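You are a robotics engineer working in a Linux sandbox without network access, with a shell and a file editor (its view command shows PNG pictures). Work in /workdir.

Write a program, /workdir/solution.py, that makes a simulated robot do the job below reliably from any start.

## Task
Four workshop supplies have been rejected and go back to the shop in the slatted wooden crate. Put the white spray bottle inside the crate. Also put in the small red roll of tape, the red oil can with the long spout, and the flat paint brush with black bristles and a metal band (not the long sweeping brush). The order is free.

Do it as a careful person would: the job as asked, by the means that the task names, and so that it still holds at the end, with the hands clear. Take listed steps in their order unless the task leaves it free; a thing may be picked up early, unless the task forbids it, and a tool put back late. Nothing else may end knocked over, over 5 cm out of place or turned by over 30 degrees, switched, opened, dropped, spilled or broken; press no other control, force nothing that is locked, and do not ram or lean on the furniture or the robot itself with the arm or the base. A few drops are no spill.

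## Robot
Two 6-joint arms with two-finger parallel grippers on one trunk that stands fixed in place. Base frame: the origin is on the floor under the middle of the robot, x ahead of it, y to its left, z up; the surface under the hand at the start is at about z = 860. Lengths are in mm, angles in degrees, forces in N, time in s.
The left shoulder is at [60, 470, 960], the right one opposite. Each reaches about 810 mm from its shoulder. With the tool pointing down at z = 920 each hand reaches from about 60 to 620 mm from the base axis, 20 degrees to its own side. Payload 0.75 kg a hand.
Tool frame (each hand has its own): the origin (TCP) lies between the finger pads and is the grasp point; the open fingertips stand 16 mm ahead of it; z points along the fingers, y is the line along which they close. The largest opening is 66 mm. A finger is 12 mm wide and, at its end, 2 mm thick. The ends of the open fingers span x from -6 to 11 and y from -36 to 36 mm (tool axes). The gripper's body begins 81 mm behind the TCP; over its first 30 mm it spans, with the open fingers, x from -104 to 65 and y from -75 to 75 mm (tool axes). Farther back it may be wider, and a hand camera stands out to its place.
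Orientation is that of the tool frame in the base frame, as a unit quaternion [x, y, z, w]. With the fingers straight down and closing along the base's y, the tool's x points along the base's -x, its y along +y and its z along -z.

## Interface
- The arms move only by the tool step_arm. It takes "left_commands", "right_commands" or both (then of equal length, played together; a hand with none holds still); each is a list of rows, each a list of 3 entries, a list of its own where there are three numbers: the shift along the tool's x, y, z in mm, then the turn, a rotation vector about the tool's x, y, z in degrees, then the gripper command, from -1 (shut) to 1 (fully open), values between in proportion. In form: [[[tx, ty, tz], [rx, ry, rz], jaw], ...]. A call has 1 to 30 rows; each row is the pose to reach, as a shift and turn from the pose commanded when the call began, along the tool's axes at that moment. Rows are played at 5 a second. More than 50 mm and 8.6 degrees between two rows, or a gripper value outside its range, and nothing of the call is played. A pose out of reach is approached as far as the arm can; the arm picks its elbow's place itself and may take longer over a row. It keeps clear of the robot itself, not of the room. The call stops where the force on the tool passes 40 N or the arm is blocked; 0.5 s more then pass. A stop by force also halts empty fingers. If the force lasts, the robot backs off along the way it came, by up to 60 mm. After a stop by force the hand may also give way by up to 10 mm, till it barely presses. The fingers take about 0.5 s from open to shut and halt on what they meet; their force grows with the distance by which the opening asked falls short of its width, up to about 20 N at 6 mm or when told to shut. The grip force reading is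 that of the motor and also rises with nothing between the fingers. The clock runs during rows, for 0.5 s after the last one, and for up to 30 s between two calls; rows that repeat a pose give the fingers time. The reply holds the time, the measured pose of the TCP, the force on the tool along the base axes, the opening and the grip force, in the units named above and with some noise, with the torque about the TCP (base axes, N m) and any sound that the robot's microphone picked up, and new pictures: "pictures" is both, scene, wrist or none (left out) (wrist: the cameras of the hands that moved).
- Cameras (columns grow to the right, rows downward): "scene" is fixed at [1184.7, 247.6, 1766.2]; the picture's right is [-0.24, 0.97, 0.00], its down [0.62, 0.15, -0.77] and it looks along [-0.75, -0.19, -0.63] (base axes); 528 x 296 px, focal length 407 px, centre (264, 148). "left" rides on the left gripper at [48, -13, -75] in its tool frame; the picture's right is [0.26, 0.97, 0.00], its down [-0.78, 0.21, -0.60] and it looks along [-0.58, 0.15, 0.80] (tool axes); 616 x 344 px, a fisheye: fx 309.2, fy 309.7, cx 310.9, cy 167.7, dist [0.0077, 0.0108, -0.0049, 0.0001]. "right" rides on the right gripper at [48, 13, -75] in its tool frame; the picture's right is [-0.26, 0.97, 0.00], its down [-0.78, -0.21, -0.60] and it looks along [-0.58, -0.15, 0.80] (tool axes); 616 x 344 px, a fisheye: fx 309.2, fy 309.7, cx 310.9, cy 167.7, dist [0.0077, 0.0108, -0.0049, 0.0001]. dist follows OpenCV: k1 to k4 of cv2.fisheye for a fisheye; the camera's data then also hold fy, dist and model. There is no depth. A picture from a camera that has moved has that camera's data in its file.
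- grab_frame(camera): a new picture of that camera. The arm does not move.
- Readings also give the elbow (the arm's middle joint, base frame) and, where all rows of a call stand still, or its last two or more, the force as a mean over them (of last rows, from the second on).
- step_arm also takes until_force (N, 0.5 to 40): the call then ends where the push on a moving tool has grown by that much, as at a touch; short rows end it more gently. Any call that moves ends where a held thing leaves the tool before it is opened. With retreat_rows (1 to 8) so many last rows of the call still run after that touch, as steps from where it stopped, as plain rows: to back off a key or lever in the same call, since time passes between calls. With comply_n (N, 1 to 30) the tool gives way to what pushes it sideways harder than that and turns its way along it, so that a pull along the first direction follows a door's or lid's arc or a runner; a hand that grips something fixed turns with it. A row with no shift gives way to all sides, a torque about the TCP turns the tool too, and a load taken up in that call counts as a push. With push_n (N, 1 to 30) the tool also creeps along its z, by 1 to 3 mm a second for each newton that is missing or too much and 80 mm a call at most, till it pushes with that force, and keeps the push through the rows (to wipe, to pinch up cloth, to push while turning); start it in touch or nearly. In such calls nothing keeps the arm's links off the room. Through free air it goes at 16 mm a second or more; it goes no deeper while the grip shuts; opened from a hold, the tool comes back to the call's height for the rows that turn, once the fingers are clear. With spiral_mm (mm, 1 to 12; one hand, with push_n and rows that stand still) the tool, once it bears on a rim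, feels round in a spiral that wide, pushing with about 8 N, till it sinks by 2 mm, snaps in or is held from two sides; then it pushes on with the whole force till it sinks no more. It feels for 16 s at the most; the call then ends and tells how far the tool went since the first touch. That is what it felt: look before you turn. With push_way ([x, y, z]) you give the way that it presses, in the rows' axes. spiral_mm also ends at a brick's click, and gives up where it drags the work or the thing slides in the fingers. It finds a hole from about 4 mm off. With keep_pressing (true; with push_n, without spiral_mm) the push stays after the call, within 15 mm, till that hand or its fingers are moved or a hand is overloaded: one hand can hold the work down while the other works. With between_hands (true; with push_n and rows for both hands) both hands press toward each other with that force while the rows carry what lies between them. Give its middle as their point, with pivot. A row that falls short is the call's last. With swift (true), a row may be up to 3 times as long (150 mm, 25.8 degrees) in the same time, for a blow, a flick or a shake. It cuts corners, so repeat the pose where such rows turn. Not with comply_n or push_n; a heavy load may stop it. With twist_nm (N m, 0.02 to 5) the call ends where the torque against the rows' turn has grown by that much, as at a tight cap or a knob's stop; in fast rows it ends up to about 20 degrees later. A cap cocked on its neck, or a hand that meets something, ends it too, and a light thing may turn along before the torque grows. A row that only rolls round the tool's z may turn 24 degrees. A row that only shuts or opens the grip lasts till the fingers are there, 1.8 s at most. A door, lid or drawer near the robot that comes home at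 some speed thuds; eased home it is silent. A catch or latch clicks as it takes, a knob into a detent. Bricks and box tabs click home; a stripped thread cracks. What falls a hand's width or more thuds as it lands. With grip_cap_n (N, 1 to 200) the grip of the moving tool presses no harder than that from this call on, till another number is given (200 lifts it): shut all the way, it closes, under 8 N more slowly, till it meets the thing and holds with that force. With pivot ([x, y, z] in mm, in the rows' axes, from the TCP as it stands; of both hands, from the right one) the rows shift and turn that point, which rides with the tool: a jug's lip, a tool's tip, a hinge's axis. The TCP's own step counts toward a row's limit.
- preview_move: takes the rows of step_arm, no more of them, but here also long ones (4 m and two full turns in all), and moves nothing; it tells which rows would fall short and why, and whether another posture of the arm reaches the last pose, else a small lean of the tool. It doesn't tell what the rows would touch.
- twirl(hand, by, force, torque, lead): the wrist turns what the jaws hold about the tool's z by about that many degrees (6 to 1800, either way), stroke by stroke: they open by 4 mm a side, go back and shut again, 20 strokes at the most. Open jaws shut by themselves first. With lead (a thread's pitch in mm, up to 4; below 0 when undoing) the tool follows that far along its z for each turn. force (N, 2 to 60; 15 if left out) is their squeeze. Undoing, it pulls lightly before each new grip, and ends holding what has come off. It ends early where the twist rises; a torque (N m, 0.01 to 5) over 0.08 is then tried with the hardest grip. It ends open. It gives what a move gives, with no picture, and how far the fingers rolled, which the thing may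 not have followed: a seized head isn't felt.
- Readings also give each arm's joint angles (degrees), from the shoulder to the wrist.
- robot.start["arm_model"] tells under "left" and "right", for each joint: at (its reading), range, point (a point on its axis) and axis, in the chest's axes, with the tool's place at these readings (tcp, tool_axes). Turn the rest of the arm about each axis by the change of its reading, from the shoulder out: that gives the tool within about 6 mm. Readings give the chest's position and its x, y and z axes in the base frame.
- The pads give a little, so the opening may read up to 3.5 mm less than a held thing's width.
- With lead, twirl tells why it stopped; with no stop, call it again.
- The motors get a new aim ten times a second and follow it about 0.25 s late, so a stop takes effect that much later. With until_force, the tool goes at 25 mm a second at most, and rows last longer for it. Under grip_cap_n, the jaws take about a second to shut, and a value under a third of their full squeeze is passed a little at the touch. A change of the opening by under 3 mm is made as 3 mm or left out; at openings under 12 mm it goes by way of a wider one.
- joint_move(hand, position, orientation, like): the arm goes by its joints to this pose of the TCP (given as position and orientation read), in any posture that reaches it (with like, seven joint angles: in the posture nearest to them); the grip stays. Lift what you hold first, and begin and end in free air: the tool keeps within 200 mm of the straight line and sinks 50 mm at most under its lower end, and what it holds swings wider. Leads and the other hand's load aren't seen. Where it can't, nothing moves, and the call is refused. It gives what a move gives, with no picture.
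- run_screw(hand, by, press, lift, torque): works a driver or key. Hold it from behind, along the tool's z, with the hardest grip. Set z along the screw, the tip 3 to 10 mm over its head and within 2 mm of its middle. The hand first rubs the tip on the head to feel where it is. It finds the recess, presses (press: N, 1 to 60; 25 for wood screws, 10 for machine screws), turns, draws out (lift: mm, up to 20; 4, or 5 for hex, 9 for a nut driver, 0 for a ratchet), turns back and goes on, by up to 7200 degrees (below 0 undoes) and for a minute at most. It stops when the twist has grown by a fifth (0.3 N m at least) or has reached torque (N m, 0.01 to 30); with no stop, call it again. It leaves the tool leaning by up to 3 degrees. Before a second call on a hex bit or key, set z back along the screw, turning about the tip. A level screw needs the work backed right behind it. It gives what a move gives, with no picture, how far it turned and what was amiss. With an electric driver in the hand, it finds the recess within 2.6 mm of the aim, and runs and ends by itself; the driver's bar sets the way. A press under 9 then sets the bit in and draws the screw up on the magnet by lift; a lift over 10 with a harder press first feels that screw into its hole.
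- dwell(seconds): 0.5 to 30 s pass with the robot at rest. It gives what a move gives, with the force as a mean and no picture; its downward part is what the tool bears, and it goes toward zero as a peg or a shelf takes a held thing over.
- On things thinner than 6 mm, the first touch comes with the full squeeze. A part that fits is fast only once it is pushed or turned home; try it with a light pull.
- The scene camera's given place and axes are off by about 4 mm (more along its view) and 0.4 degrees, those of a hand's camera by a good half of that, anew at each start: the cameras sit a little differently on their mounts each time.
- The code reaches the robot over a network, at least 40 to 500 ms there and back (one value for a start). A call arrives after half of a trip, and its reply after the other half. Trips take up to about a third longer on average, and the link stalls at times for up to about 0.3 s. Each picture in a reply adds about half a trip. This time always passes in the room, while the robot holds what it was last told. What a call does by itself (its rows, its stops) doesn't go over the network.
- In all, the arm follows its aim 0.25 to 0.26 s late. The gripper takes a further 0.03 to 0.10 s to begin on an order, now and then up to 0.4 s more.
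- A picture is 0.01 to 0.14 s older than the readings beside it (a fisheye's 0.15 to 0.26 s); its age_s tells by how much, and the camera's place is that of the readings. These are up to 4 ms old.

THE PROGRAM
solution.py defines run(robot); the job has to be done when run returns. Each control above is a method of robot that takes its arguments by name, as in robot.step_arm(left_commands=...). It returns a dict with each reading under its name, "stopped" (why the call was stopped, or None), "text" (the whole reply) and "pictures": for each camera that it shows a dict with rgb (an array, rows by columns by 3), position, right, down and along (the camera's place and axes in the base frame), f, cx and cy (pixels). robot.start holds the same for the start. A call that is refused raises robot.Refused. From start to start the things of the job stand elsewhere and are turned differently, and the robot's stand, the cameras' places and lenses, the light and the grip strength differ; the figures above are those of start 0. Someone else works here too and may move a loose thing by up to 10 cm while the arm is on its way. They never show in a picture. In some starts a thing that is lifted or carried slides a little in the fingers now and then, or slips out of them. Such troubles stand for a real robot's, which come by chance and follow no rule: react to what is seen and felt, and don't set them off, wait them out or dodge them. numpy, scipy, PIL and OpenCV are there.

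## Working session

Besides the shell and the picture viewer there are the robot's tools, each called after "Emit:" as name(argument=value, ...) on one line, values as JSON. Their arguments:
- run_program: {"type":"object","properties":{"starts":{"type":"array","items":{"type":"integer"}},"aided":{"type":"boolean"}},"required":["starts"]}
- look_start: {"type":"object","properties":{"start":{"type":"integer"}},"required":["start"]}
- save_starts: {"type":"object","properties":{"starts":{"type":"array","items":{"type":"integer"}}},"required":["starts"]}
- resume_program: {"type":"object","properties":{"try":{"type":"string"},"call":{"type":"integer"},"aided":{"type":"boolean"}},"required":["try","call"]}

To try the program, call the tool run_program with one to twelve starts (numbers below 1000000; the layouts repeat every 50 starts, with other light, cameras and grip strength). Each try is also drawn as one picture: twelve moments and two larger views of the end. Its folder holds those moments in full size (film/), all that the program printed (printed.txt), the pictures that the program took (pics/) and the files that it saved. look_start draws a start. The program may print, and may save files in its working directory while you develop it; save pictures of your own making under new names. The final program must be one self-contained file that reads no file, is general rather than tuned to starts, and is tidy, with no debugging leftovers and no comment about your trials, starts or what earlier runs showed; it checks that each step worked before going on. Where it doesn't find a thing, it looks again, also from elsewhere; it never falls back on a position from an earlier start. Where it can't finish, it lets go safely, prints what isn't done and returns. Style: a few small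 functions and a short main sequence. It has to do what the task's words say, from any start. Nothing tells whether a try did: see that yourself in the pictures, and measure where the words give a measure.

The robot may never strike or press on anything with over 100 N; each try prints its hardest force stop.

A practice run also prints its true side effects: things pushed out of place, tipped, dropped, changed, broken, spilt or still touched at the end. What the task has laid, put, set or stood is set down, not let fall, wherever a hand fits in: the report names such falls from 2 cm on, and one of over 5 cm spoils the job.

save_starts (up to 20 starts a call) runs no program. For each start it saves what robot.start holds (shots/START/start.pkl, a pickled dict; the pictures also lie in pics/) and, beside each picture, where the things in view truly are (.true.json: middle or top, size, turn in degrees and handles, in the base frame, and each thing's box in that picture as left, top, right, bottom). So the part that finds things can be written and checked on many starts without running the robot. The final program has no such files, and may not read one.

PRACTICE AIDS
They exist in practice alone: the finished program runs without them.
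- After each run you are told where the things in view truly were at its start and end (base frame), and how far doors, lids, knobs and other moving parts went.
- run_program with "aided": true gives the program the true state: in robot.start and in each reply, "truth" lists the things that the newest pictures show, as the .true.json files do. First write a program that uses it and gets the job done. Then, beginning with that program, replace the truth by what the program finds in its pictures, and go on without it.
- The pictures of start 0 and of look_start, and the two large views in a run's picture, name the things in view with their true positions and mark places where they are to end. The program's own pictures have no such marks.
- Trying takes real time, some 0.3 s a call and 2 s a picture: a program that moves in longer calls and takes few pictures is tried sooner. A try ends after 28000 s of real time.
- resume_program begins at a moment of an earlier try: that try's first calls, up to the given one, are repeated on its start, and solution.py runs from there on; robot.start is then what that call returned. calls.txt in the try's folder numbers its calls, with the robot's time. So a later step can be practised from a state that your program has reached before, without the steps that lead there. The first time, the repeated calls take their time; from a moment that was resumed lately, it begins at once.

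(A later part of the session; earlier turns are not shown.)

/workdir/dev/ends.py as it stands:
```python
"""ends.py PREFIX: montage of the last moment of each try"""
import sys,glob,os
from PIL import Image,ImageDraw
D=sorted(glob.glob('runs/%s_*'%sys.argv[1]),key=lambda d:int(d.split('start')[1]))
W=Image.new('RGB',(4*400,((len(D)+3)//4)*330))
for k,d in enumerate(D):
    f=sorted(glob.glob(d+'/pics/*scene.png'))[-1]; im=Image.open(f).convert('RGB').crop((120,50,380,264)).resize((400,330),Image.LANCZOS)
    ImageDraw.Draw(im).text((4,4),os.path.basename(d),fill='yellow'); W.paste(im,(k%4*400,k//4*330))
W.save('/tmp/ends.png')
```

Emit:
run_program(starts=[254,250,251,252,253,255,257,258,259,260,261,263])

```text
start 254: the program ran to its end; ended at 573 s after 282 calls; force stops 0; side effects: none; picture: runs/035_start254/film.png
truly, at the start (base frame, mm): spray bottle middle [402.0, -330.0, 995.0], turned -132.0 degrees; wooden crate middle [470.0, -90.0, 965.0], turned -180.0 degrees; insulating tape middle [318.0, -456.0, 869.0], turned 44.0 degrees; oil can middle [328.0, 156.0, 953.0], turned 174.0 degrees; paint brush middle [342.0, 361.0, 868.0], turned -126.0 degrees; hex bolt middle [482.0, -488.0, 888.0], turned -163.0 degrees; hex bolt middle [502.0, -423.0, 866.0], turned -109.0 degrees; hex bolt middle [503.0, -371.0, 866.0], turned 83.0 degrees; pine test block middle [535.0, 550.0, 879.0], turned -177.0 degrees; hex nut middle [538.0, -482.0, 864.0], turned 180.0 degrees; hex nut middle [551.0, -394.0, 864.0], turned -134.0 degrees; hex nut middle [568.0, -419.0, 864.0], turned -157.0 degrees; 9/16 inch spanner middle [565.0, 345.0, 864.0], turned -172.0 degrees; safety goggles middle [320.0, 790.0, 897.0], turned -80.0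 degrees; flat washer middle [586.0, -472.0, 861.0], turned -169.0 degrees; flat washer middle [578.0, -361.0, 861.0], turned -125.0 degrees
truly, at the end (base frame, mm): spray bottle middle [343.0, -144.0, 1007.0], turned -100.0 degrees; wooden crate middle [470.0, -89.0, 965.0], turned 180.0 degrees; insulating tape middle [557.0, -148.0, 881.0], turned 19.0 degrees; oil can middle [465.0, -18.0, 965.0], turned 153.0 degrees; paint brush middle [407.0, -76.0, 880.0], turned -52.0 degrees; hex bolt middle [482.0, -488.0, 888.0], turned -163.0 degrees; spray bottle trigger middle [349.0, -108.0, 1097.0], turned to -0.0 degrees (shut 0.0, open 20.0); hex bolt middle [502.0, -423.0, 866.0], turned -109.0 degrees; pine test block middle [535.0, 550.0, 879.0], turned -177.0 degrees; hex bolt middle [503.0, -371.0, 866.0], turned 83.0 degrees; hex nut middle [538.0, -482.0, 864.0], turned 180.0 degrees; safety goggles middle [320.0, 790.0, 897.0], turned -80.0 degrees; hex nut middle [551.0, -394.0, 864.0], turned -134.0 degrees; hex nut middle [568.0, -419.0, 864.0], turned -157.0 degrees; 9/16 inch spanner middle [565.0, 345.0, 864.0], turned -172.0 degrees
truly, parts that move: spray bottle trigger turns from 0 (shut) to 20 (open) degrees: -0 at the start, -0 to -0 on the way, -0 at the end; hanger wheel turns from 0 (shut) to 360 (open) degrees: 0 at the start, 0 to 0 on the way, 0 at the end
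The paint brush is in the crate.
The roll of tape is in the crate.
The oil can is in the crate.
The spray bottle is in the crate.

start 250: the program ran to its end; ended at 590 s after 236 calls; force stops 0; side effects: none; picture: runs/035_start250/film.png
truly, at the start (base frame, mm): spray bottle middle [472.0, -266.0, 995.0], turned 86.0 degrees; wooden crate middle [520.0, -40.0, 965.0], turned -180.0 degrees; insulating tape middle [427.0, -409.0, 869.0], turned 158.0 degrees; oil can middle [397.0, 215.0, 953.0], turned 153.0 degrees; paint brush middle [395.0, 420.0, 868.0], turned 71.0 degrees; spray bottle trigger middle [469.0, -303.0, 1085.0], turned to -0.0 degrees (shut 0.0, open 20.0); hex bolt middle [532.0, -438.0, 888.0], turned -163.0 degrees; hex bolt middle [552.0, -373.0, 866.0], turned -109.0 degrees; hex bolt middle [553.0, -321.0, 866.0], turned 83.0 degrees; hex nut middle [588.0, -432.0, 864.0], turned 180.0 degrees; pine test block middle [585.0, 600.0, 879.0], turned -177.0 degrees; 9/16 inch spanner middle [615.0, 395.0, 864.0], turned -172.0 degrees; hex nut middle [618.0, -369.0, 864.0], turned -157.0 degrees
truly, at the end (base frame, mm): spray bottle middle [565.0, -38.0, 1007.0], turned 129.0 degrees; wooden crate middle [520.0, -40.0, 965.0], turned 180.0 degrees; insulating tape middle [398.0, -95.0, 881.0], turned 11.0 degrees; oil can middle [505.0, 48.0, 965.0], turned 177.0 degrees; paint brush middle [461.0, -28.0, 880.0], turned -54.0 degrees; hex bolt middle [532.0, -438.0, 888.0], turned -163.0 degrees; hex bolt middle [552.0, -373.0, 866.0], turned -109.0 degrees; hex bolt middle [553.0, -321.0, 866.0], turned 83.0 degrees; hex nut middle [588.0, -432.0, 864.0], turned 180.0 degrees; pine test block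 middle [585.0, 600.0, 879.0], turned -177.0 degrees
truly, parts that move: spray bottle trigger turns from 0 (shut) to 20 (open) degrees: -0 at the start, -0 to -0 on the way, -0 at the end; hanger wheel turns from 0 (shut) to 360 (open) degrees: 0 at the start, 0 to 0 on the way, 0 at the end
Setback: the paint brush seems to have been moved
The paint brush is in the crate.
The roll of tape is in the crate.
The oil can is in the crate.
The spray bottle is in the crate.

start 251: the program ran to its end; ended at 614 s after 273 calls; force stops 0; side effects: none; picture: runs/035_start251/film.png
truly, at the start (base frame, mm): spray bottle middle [338.0, -323.0, 995.0], turned 143.0 degrees; wooden crate middle [470.0, -90.0, 965.0], turned -180.0 degrees; insulating tape middle [430.0, -562.0, 869.0], turned -96.0 degrees; oil can middle [358.0, 167.0, 953.0], turned -175.0 degrees; paint brush middle [319.0, 371.0, 868.0], turned -26.0 degrees; spray bottle trigger middle [367.0, -345.0, 1085.0], turned to -0.0 degrees (shut 0.0, open 20.0); hex bolt middle [482.0, -488.0, 888.0], turned -163.0 degrees; hex bolt middle [502.0, -423.0, 866.0], turned -109.0 degrees; hex bolt middle [503.0, -371.0, 866.0], turned 83.0 degrees; pine test block middle [535.0, 550.0, 879.0], turned -177.0 degrees; hex nut middle [538.0, -482.0, 864.0], turned 180.0 degrees; hex bolt middle [502.0, -304.0, 866.0], turned -143.0 degrees; hex nut middle [551.0, -394.0, 864.0], turned -134.0 degrees; hex nut middle [568.0, -419.0, 864.0], turned -157.0 degrees; 9/16 inch spanner middle [565.0, 345.0, 864.0], turned -172.0 degrees; safety goggles middle [320.0, 790.0, 897.0], turned -80.0 degrees
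truly, at the end (base frame, mm): spray bottle middle [538.0, -99.0, 1007.0], turned 111.0 degrees; wooden crate middle [470.0, -90.0, 965.0], turned 180.0 degrees; insulating tape middle [347.0, -138.0, 881.0], turned 142.0 degrees; oil can middle [464.0, -7.0, 965.0], turned 171.0 degrees; paint brush middle [405.0, -76.0, 880.0], turned -53.0 degrees; hex bolt middle [482.0, -488.0, 888.0], turned -163.0 degrees; hex bolt middle [502.0, -423.0, 866.0], turned -109.0 degrees; hex bolt middle [503.0, -371.0, 866.0], turned 83.0 degrees; pine test block middle [535.0, 550.0, 879.0], turned -177.0 degrees; hex nut middle [538.0, -482.0, 864.0], turned 180.0 degrees; hex bolt middle [502.0, -304.0, 866.0], turned -143.0 degrees; hex nut middle [551.0, -394.0, 864.0], turned -134.0 degrees; safety goggles middle [320.0, 790.0, 897.0], turned -80.0 degrees; spray bottle trigger middle [551.0, -133.0, 1097.0], turned to -0.0 degrees (shut 0.0, open 20.0); hex nut middle [568.0, -419.0, 864.0], turned -157.0 degrees; flat washer middle [586.0, -472.0, 861.0], turned -169.0 degrees
truly, parts that move: spray bottle trigger turns from 0 (shut) to 20 (open) degrees: -0 at the start, -0 to -0 on the way, -0 at the end; hanger wheel turns from 0 (shut) to 360 (open) degrees: 0 at the start, 0 to 0 on the way, 0 at the end
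Setback: the oil can is not in the fingers
Setback: the oil can is not in the fingers
The paint brush is in the crate.
The roll of tape is in the crate.
The oil can is in the crate.
The spray bottle is in the crate.

start 252: the program ran to its end; ended at 497 s after 215 calls; force stops 0; side effects: none; picture: runs/035_start252/film.png
truly, at the start (base frame, mm): spray bottle middle [388.0, -312.0, 995.0], turned 36.0 degrees; wooden crate middle [470.0, -40.0, 965.0], turned -180.0 degrees; insulating tape middle [377.0, -461.0, 869.0], turned 63.0 degrees; oil can middle [437.0, 206.0, 953.0], turned 32.0 degrees; paint brush middle [361.0, 429.0, 868.0], turned 79.0 degrees; spray bottle trigger middle [358.0, -334.0, 1085.0], turned to -0.0 degrees (shut 0.0, open 20.0); hex bolt middle [482.0, -438.0, 888.0], turned -163.0 degrees; hex bolt middle [502.0, -373.0, 866.0], turned -109.0 degrees; hex nut middle [538.0, -432.0, 864.0], turned 180.0 degrees; hex bolt middle [503.0, -321.0, 866.0], turned 83.0 degrees; pine test block middle [535.0, 600.0, 879.0], turned -177.0 degrees; 9/16 inch spanner middle [565.0, 395.0, 864.0], turned -172.0 degrees; hex nut middle [551.0, -344.0, 864.0], turned -134.0 degrees; hex nut middle [568.0, -369.0, 864.0], turned -157.0 degrees; flat washer middle [586.0, -422.0, 861.0], turned -169.0 degrees; flat washer middle [578.0, -311.0, 861.0], turned -125.0 degrees
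truly, at the end (base frame, mm): spray bottle middle [542.0, -44.0, 1007.0], turned -72.0 degrees; wooden crate middle [470.0, -40.0, 965.0], turned 180.0 degrees; insulating tape middle [356.0, -84.0, 881.0], turned 128.0 degrees; oil can middle [473.0, 38.0, 965.0], turned -170.0 degrees; paint brush middle [411.0, -30.0, 880.0], turned -55.0 degrees; hex bolt middle [482.0, -438.0, 888.0], turned -163.0 degrees; hex bolt middle [502.0, -373.0, 866.0], turned -109.0 degrees; hex nut middle [538.0, -432.0, 864.0], turned 180.0 degrees; pine test block middle [535.0, 600.0, 879.0], turned -177.0 degrees; hex bolt middle [503.0, -321.0, 866.0], turned 83.0 degrees; 9/16 inch spanner middle [565.0, 395.0, 864.0], turned -172.0 degrees; hex nut middle [551.0, -344.0, 864.0], turned -134.0 degrees; hex nut middle [568.0, -369.0, 864.0], turned -157.0 degrees
truly, parts that move: spray bottle trigger turns from 0 (shut) to 20 (open) degrees: -0 at the start, -0 to -0 on the way, -0 at the end; hanger wheel turns from 0 (shut) to 360 (open) degrees: 0 at the start, 0 to 0 on the way, 0 at the end
The paint brush is in the crate.
The roll of tape is in the crate.
The oil can is in the crate.
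The spray bottle is in the crate.

start 253: the program ran to its end; ended at 665 s after 314 calls; force stops 0; side effects: none; picture: runs/035_start253/film.png
truly, at the start (base frame, mm): spray bottle middle [327.0, -175.0, 995.0], turned 7.0 degrees; wooden crate middle [470.0, 60.0, 965.0], turned -180.0 degrees; insulating tape middle [349.0, -452.0, 869.0], turned -35.0 degrees; oil can middle [403.0, 321.0, 953.0], turned 16.0 degrees; paint brush middle [374.0, 517.0, 868.0], turned 78.0 degrees; hex bolt middle [482.0, -338.0, 888.0], turned -163.0 degrees; 9/16 inch spanner middle [565.0, 495.0, 864.0], turned -172.0 degrees; hex nut middle [538.0, -332.0, 864.0], turned 180.0 degrees; hex bolt middle [502.0, -273.0, 866.0], turned -109.0 degrees; pine test block middle [535.0, 700.0, 879.0], turned -177.0 degrees; hex bolt middle [503.0, -221.0, 866.0], turned 83.0 degrees; lag screw middle [618.0, 427.0, 866.0], turned -93.0 degrees; lag screw middle [618.0, 397.0, 866.0], turned -91.0 degrees; hex nut middle [551.0, -244.0, 864.0], turned -134.0 degrees
truly, at the end (base frame, mm): spray bottle middle [419.0, 118.0, 1007.0], turned -25.0 degrees; wooden crate middle [470.0, 60.0, 965.0], turned -180.0 degrees; insulating tape middle [341.0, 34.0, 881.0], turned 12.0 degrees; oil can middle [505.0, -10.0, 965.0], turned 148.0 degrees; paint brush middle [546.0, 66.0, 880.0], turned -58.0 degrees; hex bolt middle [482.0, -338.0, 888.0], turned -163.0 degrees; 9/16 inch spanner middle [565.0, 495.0, 864.0], turned -172.0 degrees; hex nut middle [538.0, -332.0, 864.0], turned 180.0 degrees; hex bolt middle [502.0, -273.0, 866.0], turned -109.0 degrees
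truly, parts that move: spray bottle trigger turns from 0 (shut) to 20 (open) degrees: -0 at the start, -0 to -0 on the way, -0 at the end
Setback: the paint brush is not in the fingers
The paint brush is in the crate.
The roll of tape is in the crate.
The oil can is in the crate.
The spray bottle is in the crate.

start 255: the program ran to its end; ended at 548 s after 242 calls; force stops 0; side effects: none; picture: runs/035_start255/film.png
truly, at the start (base frame, mm): spray bottle middle [347.0, -270.0, 995.0], turned 171.0 degrees; wooden crate middle [520.0, 10.0, 965.0], turned -180.0 degrees; insulating tape middle [451.0, -344.0, 869.0], turned -1.0 degrees; oil can middle [393.0, 263.0, 953.0], turned -170.0 degrees; paint brush middle [387.0, 480.0, 868.0], turned 128.0 degrees; spray bottle trigger middle [384.0, -276.0, 1085.0], turned to -0.0 degrees (shut 0.0, open 20.0); hex bolt middle [532.0, -388.0, 888.0], turned -163.0 degrees; hex bolt middle [552.0, -323.0, 866.0], turned -109.0 degrees; hex nut middle [588.0, -382.0, 864.0], turned 180.0 degrees; 9/16 inch spanner middle [615.0, 445.0, 864.0], turned -172.0 degrees; hex bolt middle [553.0, -271.0, 866.0], turned 83.0 degrees; pine test block middle [585.0, 650.0, 879.0], turned -177.0 degrees
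truly, at the end (base frame, mm): spray bottle middle [562.0, 29.0, 1007.0], turned 135.0 degrees; wooden crate middle [520.0, 10.0, 965.0], turned -180.0 degrees; insulating tape middle [442.0, -74.0, 881.0], turned 112.0 degrees; oil can middle [391.0, -25.0, 965.0], turned 76.0 degrees; paint brush middle [460.0, 22.0, 880.0], turned -49.0 degrees; hex bolt middle [532.0, -388.0, 888.0], turned -163.0 degrees; hex bolt middle [552.0, -323.0, 866.0], turned -109.0 degrees
truly, parts that move: spray bottle trigger turns from 0 (shut) to 20 (open) degrees: -0 at the start, -0 to -0 on the way, -0 at the end; hanger wheel turns from 0 (shut) to 360 (open) degrees: 0 at the start, 0 to 0 on the way, 0 at the end
Setback: the paint brush seems to have been moved
The paint brush is in the crate.
The roll of tape is in the crate.
The oil can is in the crate.
The spray bottle is in the crate.

start 257: the program ran to its end; ended at 482 s after 212 calls; force stops 1, the hardest at 40 N; side effects: none; picture: runs/035_start257/film.png
truly, at the start (base frame, mm): spray bottle middle [281.0, -362.0, 995.0], turned 158.0 degrees; wooden crate middle [470.0, -90.0, 965.0], turned -180.0 degrees; insulating tape middle [374.0, -508.0, 869.0], turned -147.0 degrees; oil can middle [439.0, 204.0, 953.0], turned -171.0 degrees; paint brush middle [274.0, 213.0, 868.0], turned -92.0 degrees; spray bottle trigger middle [315.0, -376.0, 1085.0], turned to -0.0 degrees (shut 0.0, open 20.0); hex bolt middle [482.0, -488.0, 888.0], turned -163.0 degrees; hex bolt middle [502.0, -423.0, 866.0], turned -109.0 degrees; hex bolt middle [503.0, -371.0, 866.0], turned 83.0 degrees; pine test block middle [535.0, 550.0, 879.0], turned -177.0 degrees; hex nut middle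 [538.0, -482.0, 864.0], turned 180.0 degrees; hex bolt middle [502.0, -304.0, 866.0], turned -143.0 degrees; hex nut middle [551.0, -394.0, 864.0], turned -134.0 degrees; hex nut middle [568.0, -419.0, 864.0], turned -157.0 degrees; safety goggles middle [320.0, 790.0, 897.0], turned -80.0 degrees; 9/16 inch spanner middle [565.0, 345.0, 864.0], turned -172.0 degrees
truly, at the end (base frame, mm): spray bottle middle [562.0, -90.0, 1007.0], turned -159.0 degrees; wooden crate middle [470.0, -90.0, 965.0], turned 180.0 degrees; insulating tape middle [345.0, -145.0, 881.0], turned -169.0 degrees; oil can middle [448.0, -6.0, 965.0], turned 173.0 degrees; paint brush middle [405.0, -77.0, 880.0], turned -53.0 degrees; hex bolt middle [482.0, -488.0, 888.0], turned -163.0 degrees; hex bolt middle [502.0, -423.0, 866.0], turned -109.0 degrees; hex bolt middle [503.0, -371.0, 866.0], turned 83.0 degrees; hex nut middle [538.0, -482.0, 864.0], turned 180.0 degrees; pine test block middle [535.0, 550.0, 879.0], turned -177.0 degrees; hex nut middle [551.0, -394.0, 864.0], turned -134.0 degrees; hex nut middle [568.0, -419.0, 864.0], turned -157.0 degrees; flat washer middle [586.0, -472.0, 861.0], turned -169.0 degrees; 9/16 inch spanner middle [565.0, 345.0, 864.0], turned -172.0 degrees; safety goggles middle [320.0, 790.0, 897.0], turned -80.0 degrees; flat washer middle [578.0, -361.0, 861.0], turned -125.0 degrees
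truly, parts that move: spray bottle trigger turns from 0 (shut) to 20 (open) degrees: -0 at the start, -0 to -0 on the way, -0 at the end; hanger wheel turns from 0 (shut) to 360 (open) degrees: 0 at the start, 0 to 0 on the way, 0 at the end
The paint brush is in the crate.
The roll of tape is in the crate.
The oil can is in the crate.
The spray bottle is in the crate.

start 258: the program ran to its end; ended at 538 s after 213 calls; force stops 0; side effects: none; picture: runs/035_start258/film.png
truly, at the start (base frame, mm): spray bottle middle [401.0, -350.0, 995.0], turned 177.0 degrees; wooden crate middle [394.0, -89.0, 965.0], turned 2.0 degrees; insulating tape middle [383.0, -607.0, 869.0], turned 73.0 degrees; oil can middle [427.0, 220.0, 953.0], turned -150.0 degrees; paint brush middle [254.0, 253.0, 868.0], turned 106.0 degrees; spray bottle trigger middle [438.0, -352.0, 1085.0], turned to -0.0 degrees (shut 0.0, open 20.0); hex bolt middle [482.0, -488.0, 888.0], turned -163.0 degrees; hex bolt middle [502.0, -423.0, 866.0], turned -109.0 degrees; hex bolt middle [503.0, -371.0, 866.0], turned 83.0 degrees; pine test block middle [535.0, 550.0, 879.0], turned -177.0 degrees; hex nut middle [538.0, -482.0, 864.0], turned 180.0 degrees; hex nut middle [551.0, -394.0, 864.0], turned -134.0 degrees; hex nut middle [568.0, -419.0, 864.0], turned -157.0 degrees; safety goggles middle [320.0, 790.0, 897.0], turned -80.0 degrees; 9/16 inch spanner middle [565.0, 345.0, 864.0], turned -172.0 degrees; flat washer middle [586.0, -472.0, 861.0], turned -169.0 degrees
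truly, at the end (base frame, mm): spray bottle middle [376.0, -5.0, 1007.0], turned -176.0 degrees; wooden crate middle [394.0, -89.0, 965.0], turned 2.0 degrees; insulating tape middle [274.0, -146.0, 881.0], turned -17.0 degrees; oil can middle [480.0, -104.0, 965.0], turned 146.0 degrees; paint brush middle [330.0, -79.0, 880.0], turned -51.0 degrees; hex bolt middle [482.0, -488.0, 888.0], turned -163.0 degrees; hex bolt middle [502.0, -423.0, 866.0], turned -109.0 degrees; hex bolt middle [503.0, -371.0, 866.0], turned 83.0 degrees; pine test block middle [535.0, 550.0, 879.0], turned -177.0 degrees; hex nut middle [538.0, -482.0, 864.0], turned 180.0 degrees; hex nut middle [551.0, -394.0, 864.0], turned -134.0 degrees; hex nut middle [568.0, -419.0, 864.0], turned -157.0 degrees; flat washer middle [586.0, -472.0, 861.0], turned -169.0 degrees; 9/16 inch spanner middle [565.0, 345.0, 864.0], turned -172.0 degrees; flat washer middle [578.0, -361.0, 861.0], turned -125.0 degrees
truly, parts that move: spray bottle trigger turns from 0 (shut) to 20 (open) degrees: -0 at the start, -0 to -0 on the way, -0 at the end; hanger wheel turns from 0 (shut) to 360 (open) degrees: 0 at the start, 0 to 0 on the way, 0 at the end
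The paint brush is in the crate.
The roll of tape is in the crate.
The oil can is in the crate.
The spray bottle is in the crate.

start 259: the program ran to its end; ended at 501 s after 213 calls; force stops 0; side effects: none; picture: runs/035_start259/film.png
truly, at the start (base frame, mm): spray bottle middle [361.0, -268.0, 995.0], turned 180.0 degrees; wooden crate middle [434.0, -21.0, 965.0], turned 5.0 degrees; insulating tape middle [485.0, -505.0, 869.0], turned 61.0 degrees; oil can middle [454.0, 238.0, 953.0], turned -175.0 degrees; paint brush middle [350.0, 419.0, 868.0], turned -93.0 degrees; hex bolt middle [482.0, -438.0, 888.0], turned -163.0 degrees; hex bolt middle [502.0, -373.0, 866.0], turned -109.0 degrees; hex nut middle [538.0, -432.0, 864.0], turned 180.0 degrees; pine test block middle [535.0, 600.0, 879.0], turned -177.0 degrees; 9/16 inch spanner middle [565.0, 395.0, 864.0], turned -172.0 degrees; hex nut middle [551.0, -344.0, 864.0], turned -134.0 degrees; hex nut middle [568.0, -369.0, 864.0], turned -157.0 degrees; flat washer middle [586.0, -422.0, 861.0], turned -169.0 degrees; flat washer middle [614.0, -397.0, 861.0], turned -158.0 degrees; sanding block middle [630.0, 560.0, 875.0], turned -94.0 degrees; flat washer middle [629.0, -438.0, 861.0], turned -180.0 degrees
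truly, at the end (base frame, mm): spray bottle middle [508.0, -8.0, 1007.0], turned 113.0 degrees; wooden crate middle [434.0, -21.0, 965.0], turned 5.0 degrees; insulating tape middle [315.0, -57.0, 881.0], turned -130.0 degrees; oil can middle [431.0, 64.0, 965.0], turned -152.0 degrees; paint brush middle [382.0, -20.0, 880.0], turned -45.0 degrees; hex bolt middle [482.0, -438.0, 888.0], turned -163.0 degrees; hex bolt middle [502.0, -373.0, 866.0], turned -109.0 degrees; pine test block middle [535.0, 600.0, 879.0], turned -177.0 degrees; hex nut middle [538.0, -432.0, 864.0], turned 180.0 degrees; 9/16 inch spanner middle [565.0, 395.0, 864.0], turned -172.0 degrees; hex nut middle [551.0, -344.0, 864.0], turned -134.0 degrees; hex nut middle [568.0, -369.0, 864.0], turned -157.0 degrees
truly, parts that move: spray bottle trigger turns from 0 (shut) to 20 (open) degrees: -0 at the start, -0 to -0 on the way, -0 at the end; hanger wheel turns from 0 (shut) to 360 (open) degrees: 0 at the start, 0 to 0 on the way, 0 at the end
The paint brush is in the crate.
The roll of tape is in the crate.
The oil can is in the crate.
The spray bottle is in the crate.

start 260: the program ran to its end; ended at 506 s after 213 calls; force stops 0; side effects: none; picture: runs/035_start260/film.png
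truly, at the start (base frame, mm): spray bottle middle [337.0, -298.0, 995.0], turned -109.0 degrees; wooden crate middle [470.0, -40.0, 965.0], turned -180.0 degrees; insulating tape middle [460.0, -500.0, 869.0], turned -2.0 degrees; oil can middle [347.0, 209.0, 953.0], turned 175.0 degrees; paint brush middle [341.0, 394.0, 868.0], turned -177.0 degrees; spray bottle trigger middle [349.0, -263.0, 1085.0], turned to -0.0 degrees (shut 0.0, open 20.0); hex bolt middle [482.0, -438.0, 888.0], turned -163.0 degrees; hex nut middle [538.0, -432.0, 864.0], turned 180.0 degrees; pine test block middle [535.0, 600.0, 879.0], turned -177.0 degrees; 9/16 inch spanner middle [565.0, 395.0, 864.0], turned -172.0 degrees; flat washer middle [586.0, -422.0, 861.0], turned -169.0 degrees; flat washer middle [614.0, -397.0, 861.0], turned -158.0 degrees; sanding block middle [630.0, 560.0, 875.0], turned -94.0 degrees; flat washer middle [629.0, -438.0, 861.0], turned -180.0 degrees; flat washer middle [604.0, -339.0, 861.0], turned -136.0 degrees
truly, at the end (base frame, mm): spray bottle middle [339.0, -94.0, 1007.0], turned -89.0 degrees; wooden crate middle [470.0, -40.0, 965.0], turned -180.0 degrees; insulating tape middle [485.0, -129.0, 881.0], turned -74.0 degrees; oil can middle [556.0, -50.0, 965.0], turned 151.0 degrees; paint brush middle [397.0, -8.0, 880.0], turned 139.0 degrees; hex bolt middle [482.0, -438.0, 888.0], turned -163.0 degrees; hex bolt middle [502.0, -373.0, 866.0], turned -109.0 degrees; hex nut middle [538.0, -432.0, 864.0], turned 180.0 degrees; hex bolt middle [503.0, -321.0, 866.0], turned 83.0 degrees; spray bottle trigger middle [338.0, -57.0, 1097.0], turned to -0.0 degrees (shut 0.0, open 20.0); pine test block middle [535.0, 600.0, 879.0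], turned -177.0 degrees; hex nut middle [551.0, -344.0, 864.0], turned -134.0 degrees; 9/16 inch spanner middle [565.0, 395.0, 864.0], turned -172.0 degrees; hex nut middle [568.0, -369.0, 864.0], turned -157.0 degrees; flat washer middle [586.0, -422.0, 861.0], turned -169.0 degrees
truly, parts that move: spray bottle trigger turns from 0 (shut) to 20 (open) degrees: -0 at the start, -0 to -0 on the way, -0 at the end; hanger wheel turns from 0 (shut) to 360 (open) degrees: 0 at the start, 0 to 0 on the way, 0 at the end
The paint brush is in the crate.
The roll of tape is in the crate.
The oil can is in the crate.
The spray bottle is in the crate.

start 261: the program ran to its end; ended at 525 s after 246 calls; force stops 0; side effects: none; picture: runs/035_start261/film.png
truly, at the start (base frame, mm): spray bottle middle [332.0, -297.0, 995.0], turned -3.0 degrees; wooden crate middle [449.0, -26.0, 965.0], turned 172.0 degrees; insulating tape middle [300.0, -381.0, 869.0], turned 82.0 degrees; oil can middle [449.0, 231.0, 953.0], turned 176.0 degrees; paint brush middle [344.0, 399.0, 868.0], turned -54.0 degrees; spray bottle trigger middle [295.0, -295.0, 1085.0], turned to -0.0 degrees (shut 0.0, open 20.0); hex bolt middle [482.0, -438.0, 888.0], turned -163.0 degrees; hex bolt middle [502.0, -373.0, 866.0], turned -109.0 degrees; hex nut middle [538.0, -432.0, 864.0], turned 180.0 degrees; hex bolt middle [503.0, -321.0, 866.0], turned 83.0 degrees; pine test block middle [535.0, 600.0, 879.0], turned -177.0 degrees; 9/16 inch spanner middle [565.0, 395.0, 864.0], turned -172.0 degrees; hex nut middle [551.0, -344.0, 864.0], turned -134.0 degrees; hex nut middle [568.0, -369.0, 864.0], turned -157.0 degrees; flat washer middle [586.0,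 -422.0, 861.0], turned -169.0 degrees; hex bolt middle [502.0, -254.0, 866.0], turned -143.0 degrees
truly, at the end (base frame, mm): spray bottle middle [540.0, -14.0, 1007.0], turned -73.0 degrees; wooden crate middle [449.0, -26.0, 965.0], turned 172.0 degrees; insulating tape middle [319.0, -62.0, 881.0], turned 49.0 degrees; oil can middle [461.0, 57.0, 965.0], turned -159.0 degrees; paint brush middle [395.0, -8.0, 880.0], turned -59.0 degrees; hex bolt middle [482.0, -438.0, 888.0], turned -163.0 degrees; hex bolt middle [502.0, -373.0, 866.0], turned -109.0 degrees; hex nut middle [538.0, -432.0, 864.0], turned 180.0 degrees; hex bolt middle [503.0, -321.0, 866.0], turned 83.0 degrees; pine test block middle [535.0, 600.0, 879.0], turned -177.0 degrees; hex nut middle [551.0, -344.0, 864.0], turned -134.0 degrees; 9/16 inch spanner middle [565.0, 395.0, 864.0], turned -172.0 degrees; hex nut middle [568.0, -369.0, 864.0], turned -157.0 degrees; hex bolt middle [502.0, -254.0, 866.0], turned -143.0 degrees; flat washer middle [586.0, -422.0, 861.0], turned -169.0 degrees
truly, parts that move: spray bottle trigger turns from 0 (shut) to 20 (open) degrees: -0 at the start, -0 to -0 on the way, -0 at the end; hanger wheel turns from 0 (shut) to 360 (open) degrees: 0 at the start, 0 to 0 on the way, 0 at the end
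The paint brush is in the crate.
The roll of tape is in the crate.
The oil can is in the crate.
The spray bottle is in the crate.

start 263: the program ran to its end; ended at 641 s after 277 calls; force stops 0; side effects: none; picture: runs/035_start263/film.png
truly, at the start (base frame, mm): spray bottle middle [337.0, -270.0, 995.0], turned -139.0 degrees; wooden crate middle [520.0, 10.0, 965.0], turned -180.0 degrees; insulating tape middle [472.0, -477.0, 869.0], turned -172.0 degrees; oil can middle [455.0, 239.0, 953.0], turned -19.0 degrees; paint brush middle [344.0, 473.0, 868.0], turned -71.0 degrees; spray bottle trigger middle [364.0, -246.0, 1085.0], turned to -0.0 degrees (shut 0.0, open 20.0); hex bolt middle [532.0, -388.0, 888.0], turned -163.0 degrees; hex nut middle [588.0, -382.0, 864.0], turned 180.0 degrees; 9/16 inch spanner middle [615.0, 445.0, 864.0], turned -172.0 degrees; pine test block middle [585.0, 650.0, 879.0], turned -177.0 degrees
truly, at the end (base frame, mm): spray bottle middle [560.0, 42.0, 1007.0], turned 140.0 degrees; wooden crate middle [520.0, 10.0, 965.0], turned -180.0 degrees; insulating tape middle [421.0, -61.0, 881.0], turned 168.0 degrees; oil can middle [374.0, -10.0, 965.0], turned 66.0 degrees; paint brush middle [463.0, 18.0, 880.0], turned -51.0 degrees; hex bolt middle [532.0, -388.0, 888.0], turned -163.0 degrees; hex bolt middle [552.0, -323.0, 866.0], turned -109.0 degrees; hex nut middle [588.0, -382.0, 864.0], turned 180.0 degrees
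truly, parts that move: spray bottle trigger turns from 0 (shut) to 20 (open) degrees: -0 at the start, -0 to -0 on the way, -0 at the end; hanger wheel turns from 0 (shut) to 360 (open) degrees: 0 at the start, 0 to 0 on the way, 0 at the end
Setback: the paint brush seems to have been moved
The paint brush is in the crate.
The roll of tape is in the crate.
The oil can is in the crate.
The spray bottle is in the crate.
```

```bash
cd /workdir && python dev/ends.py 035
```

```text
(no output)
```

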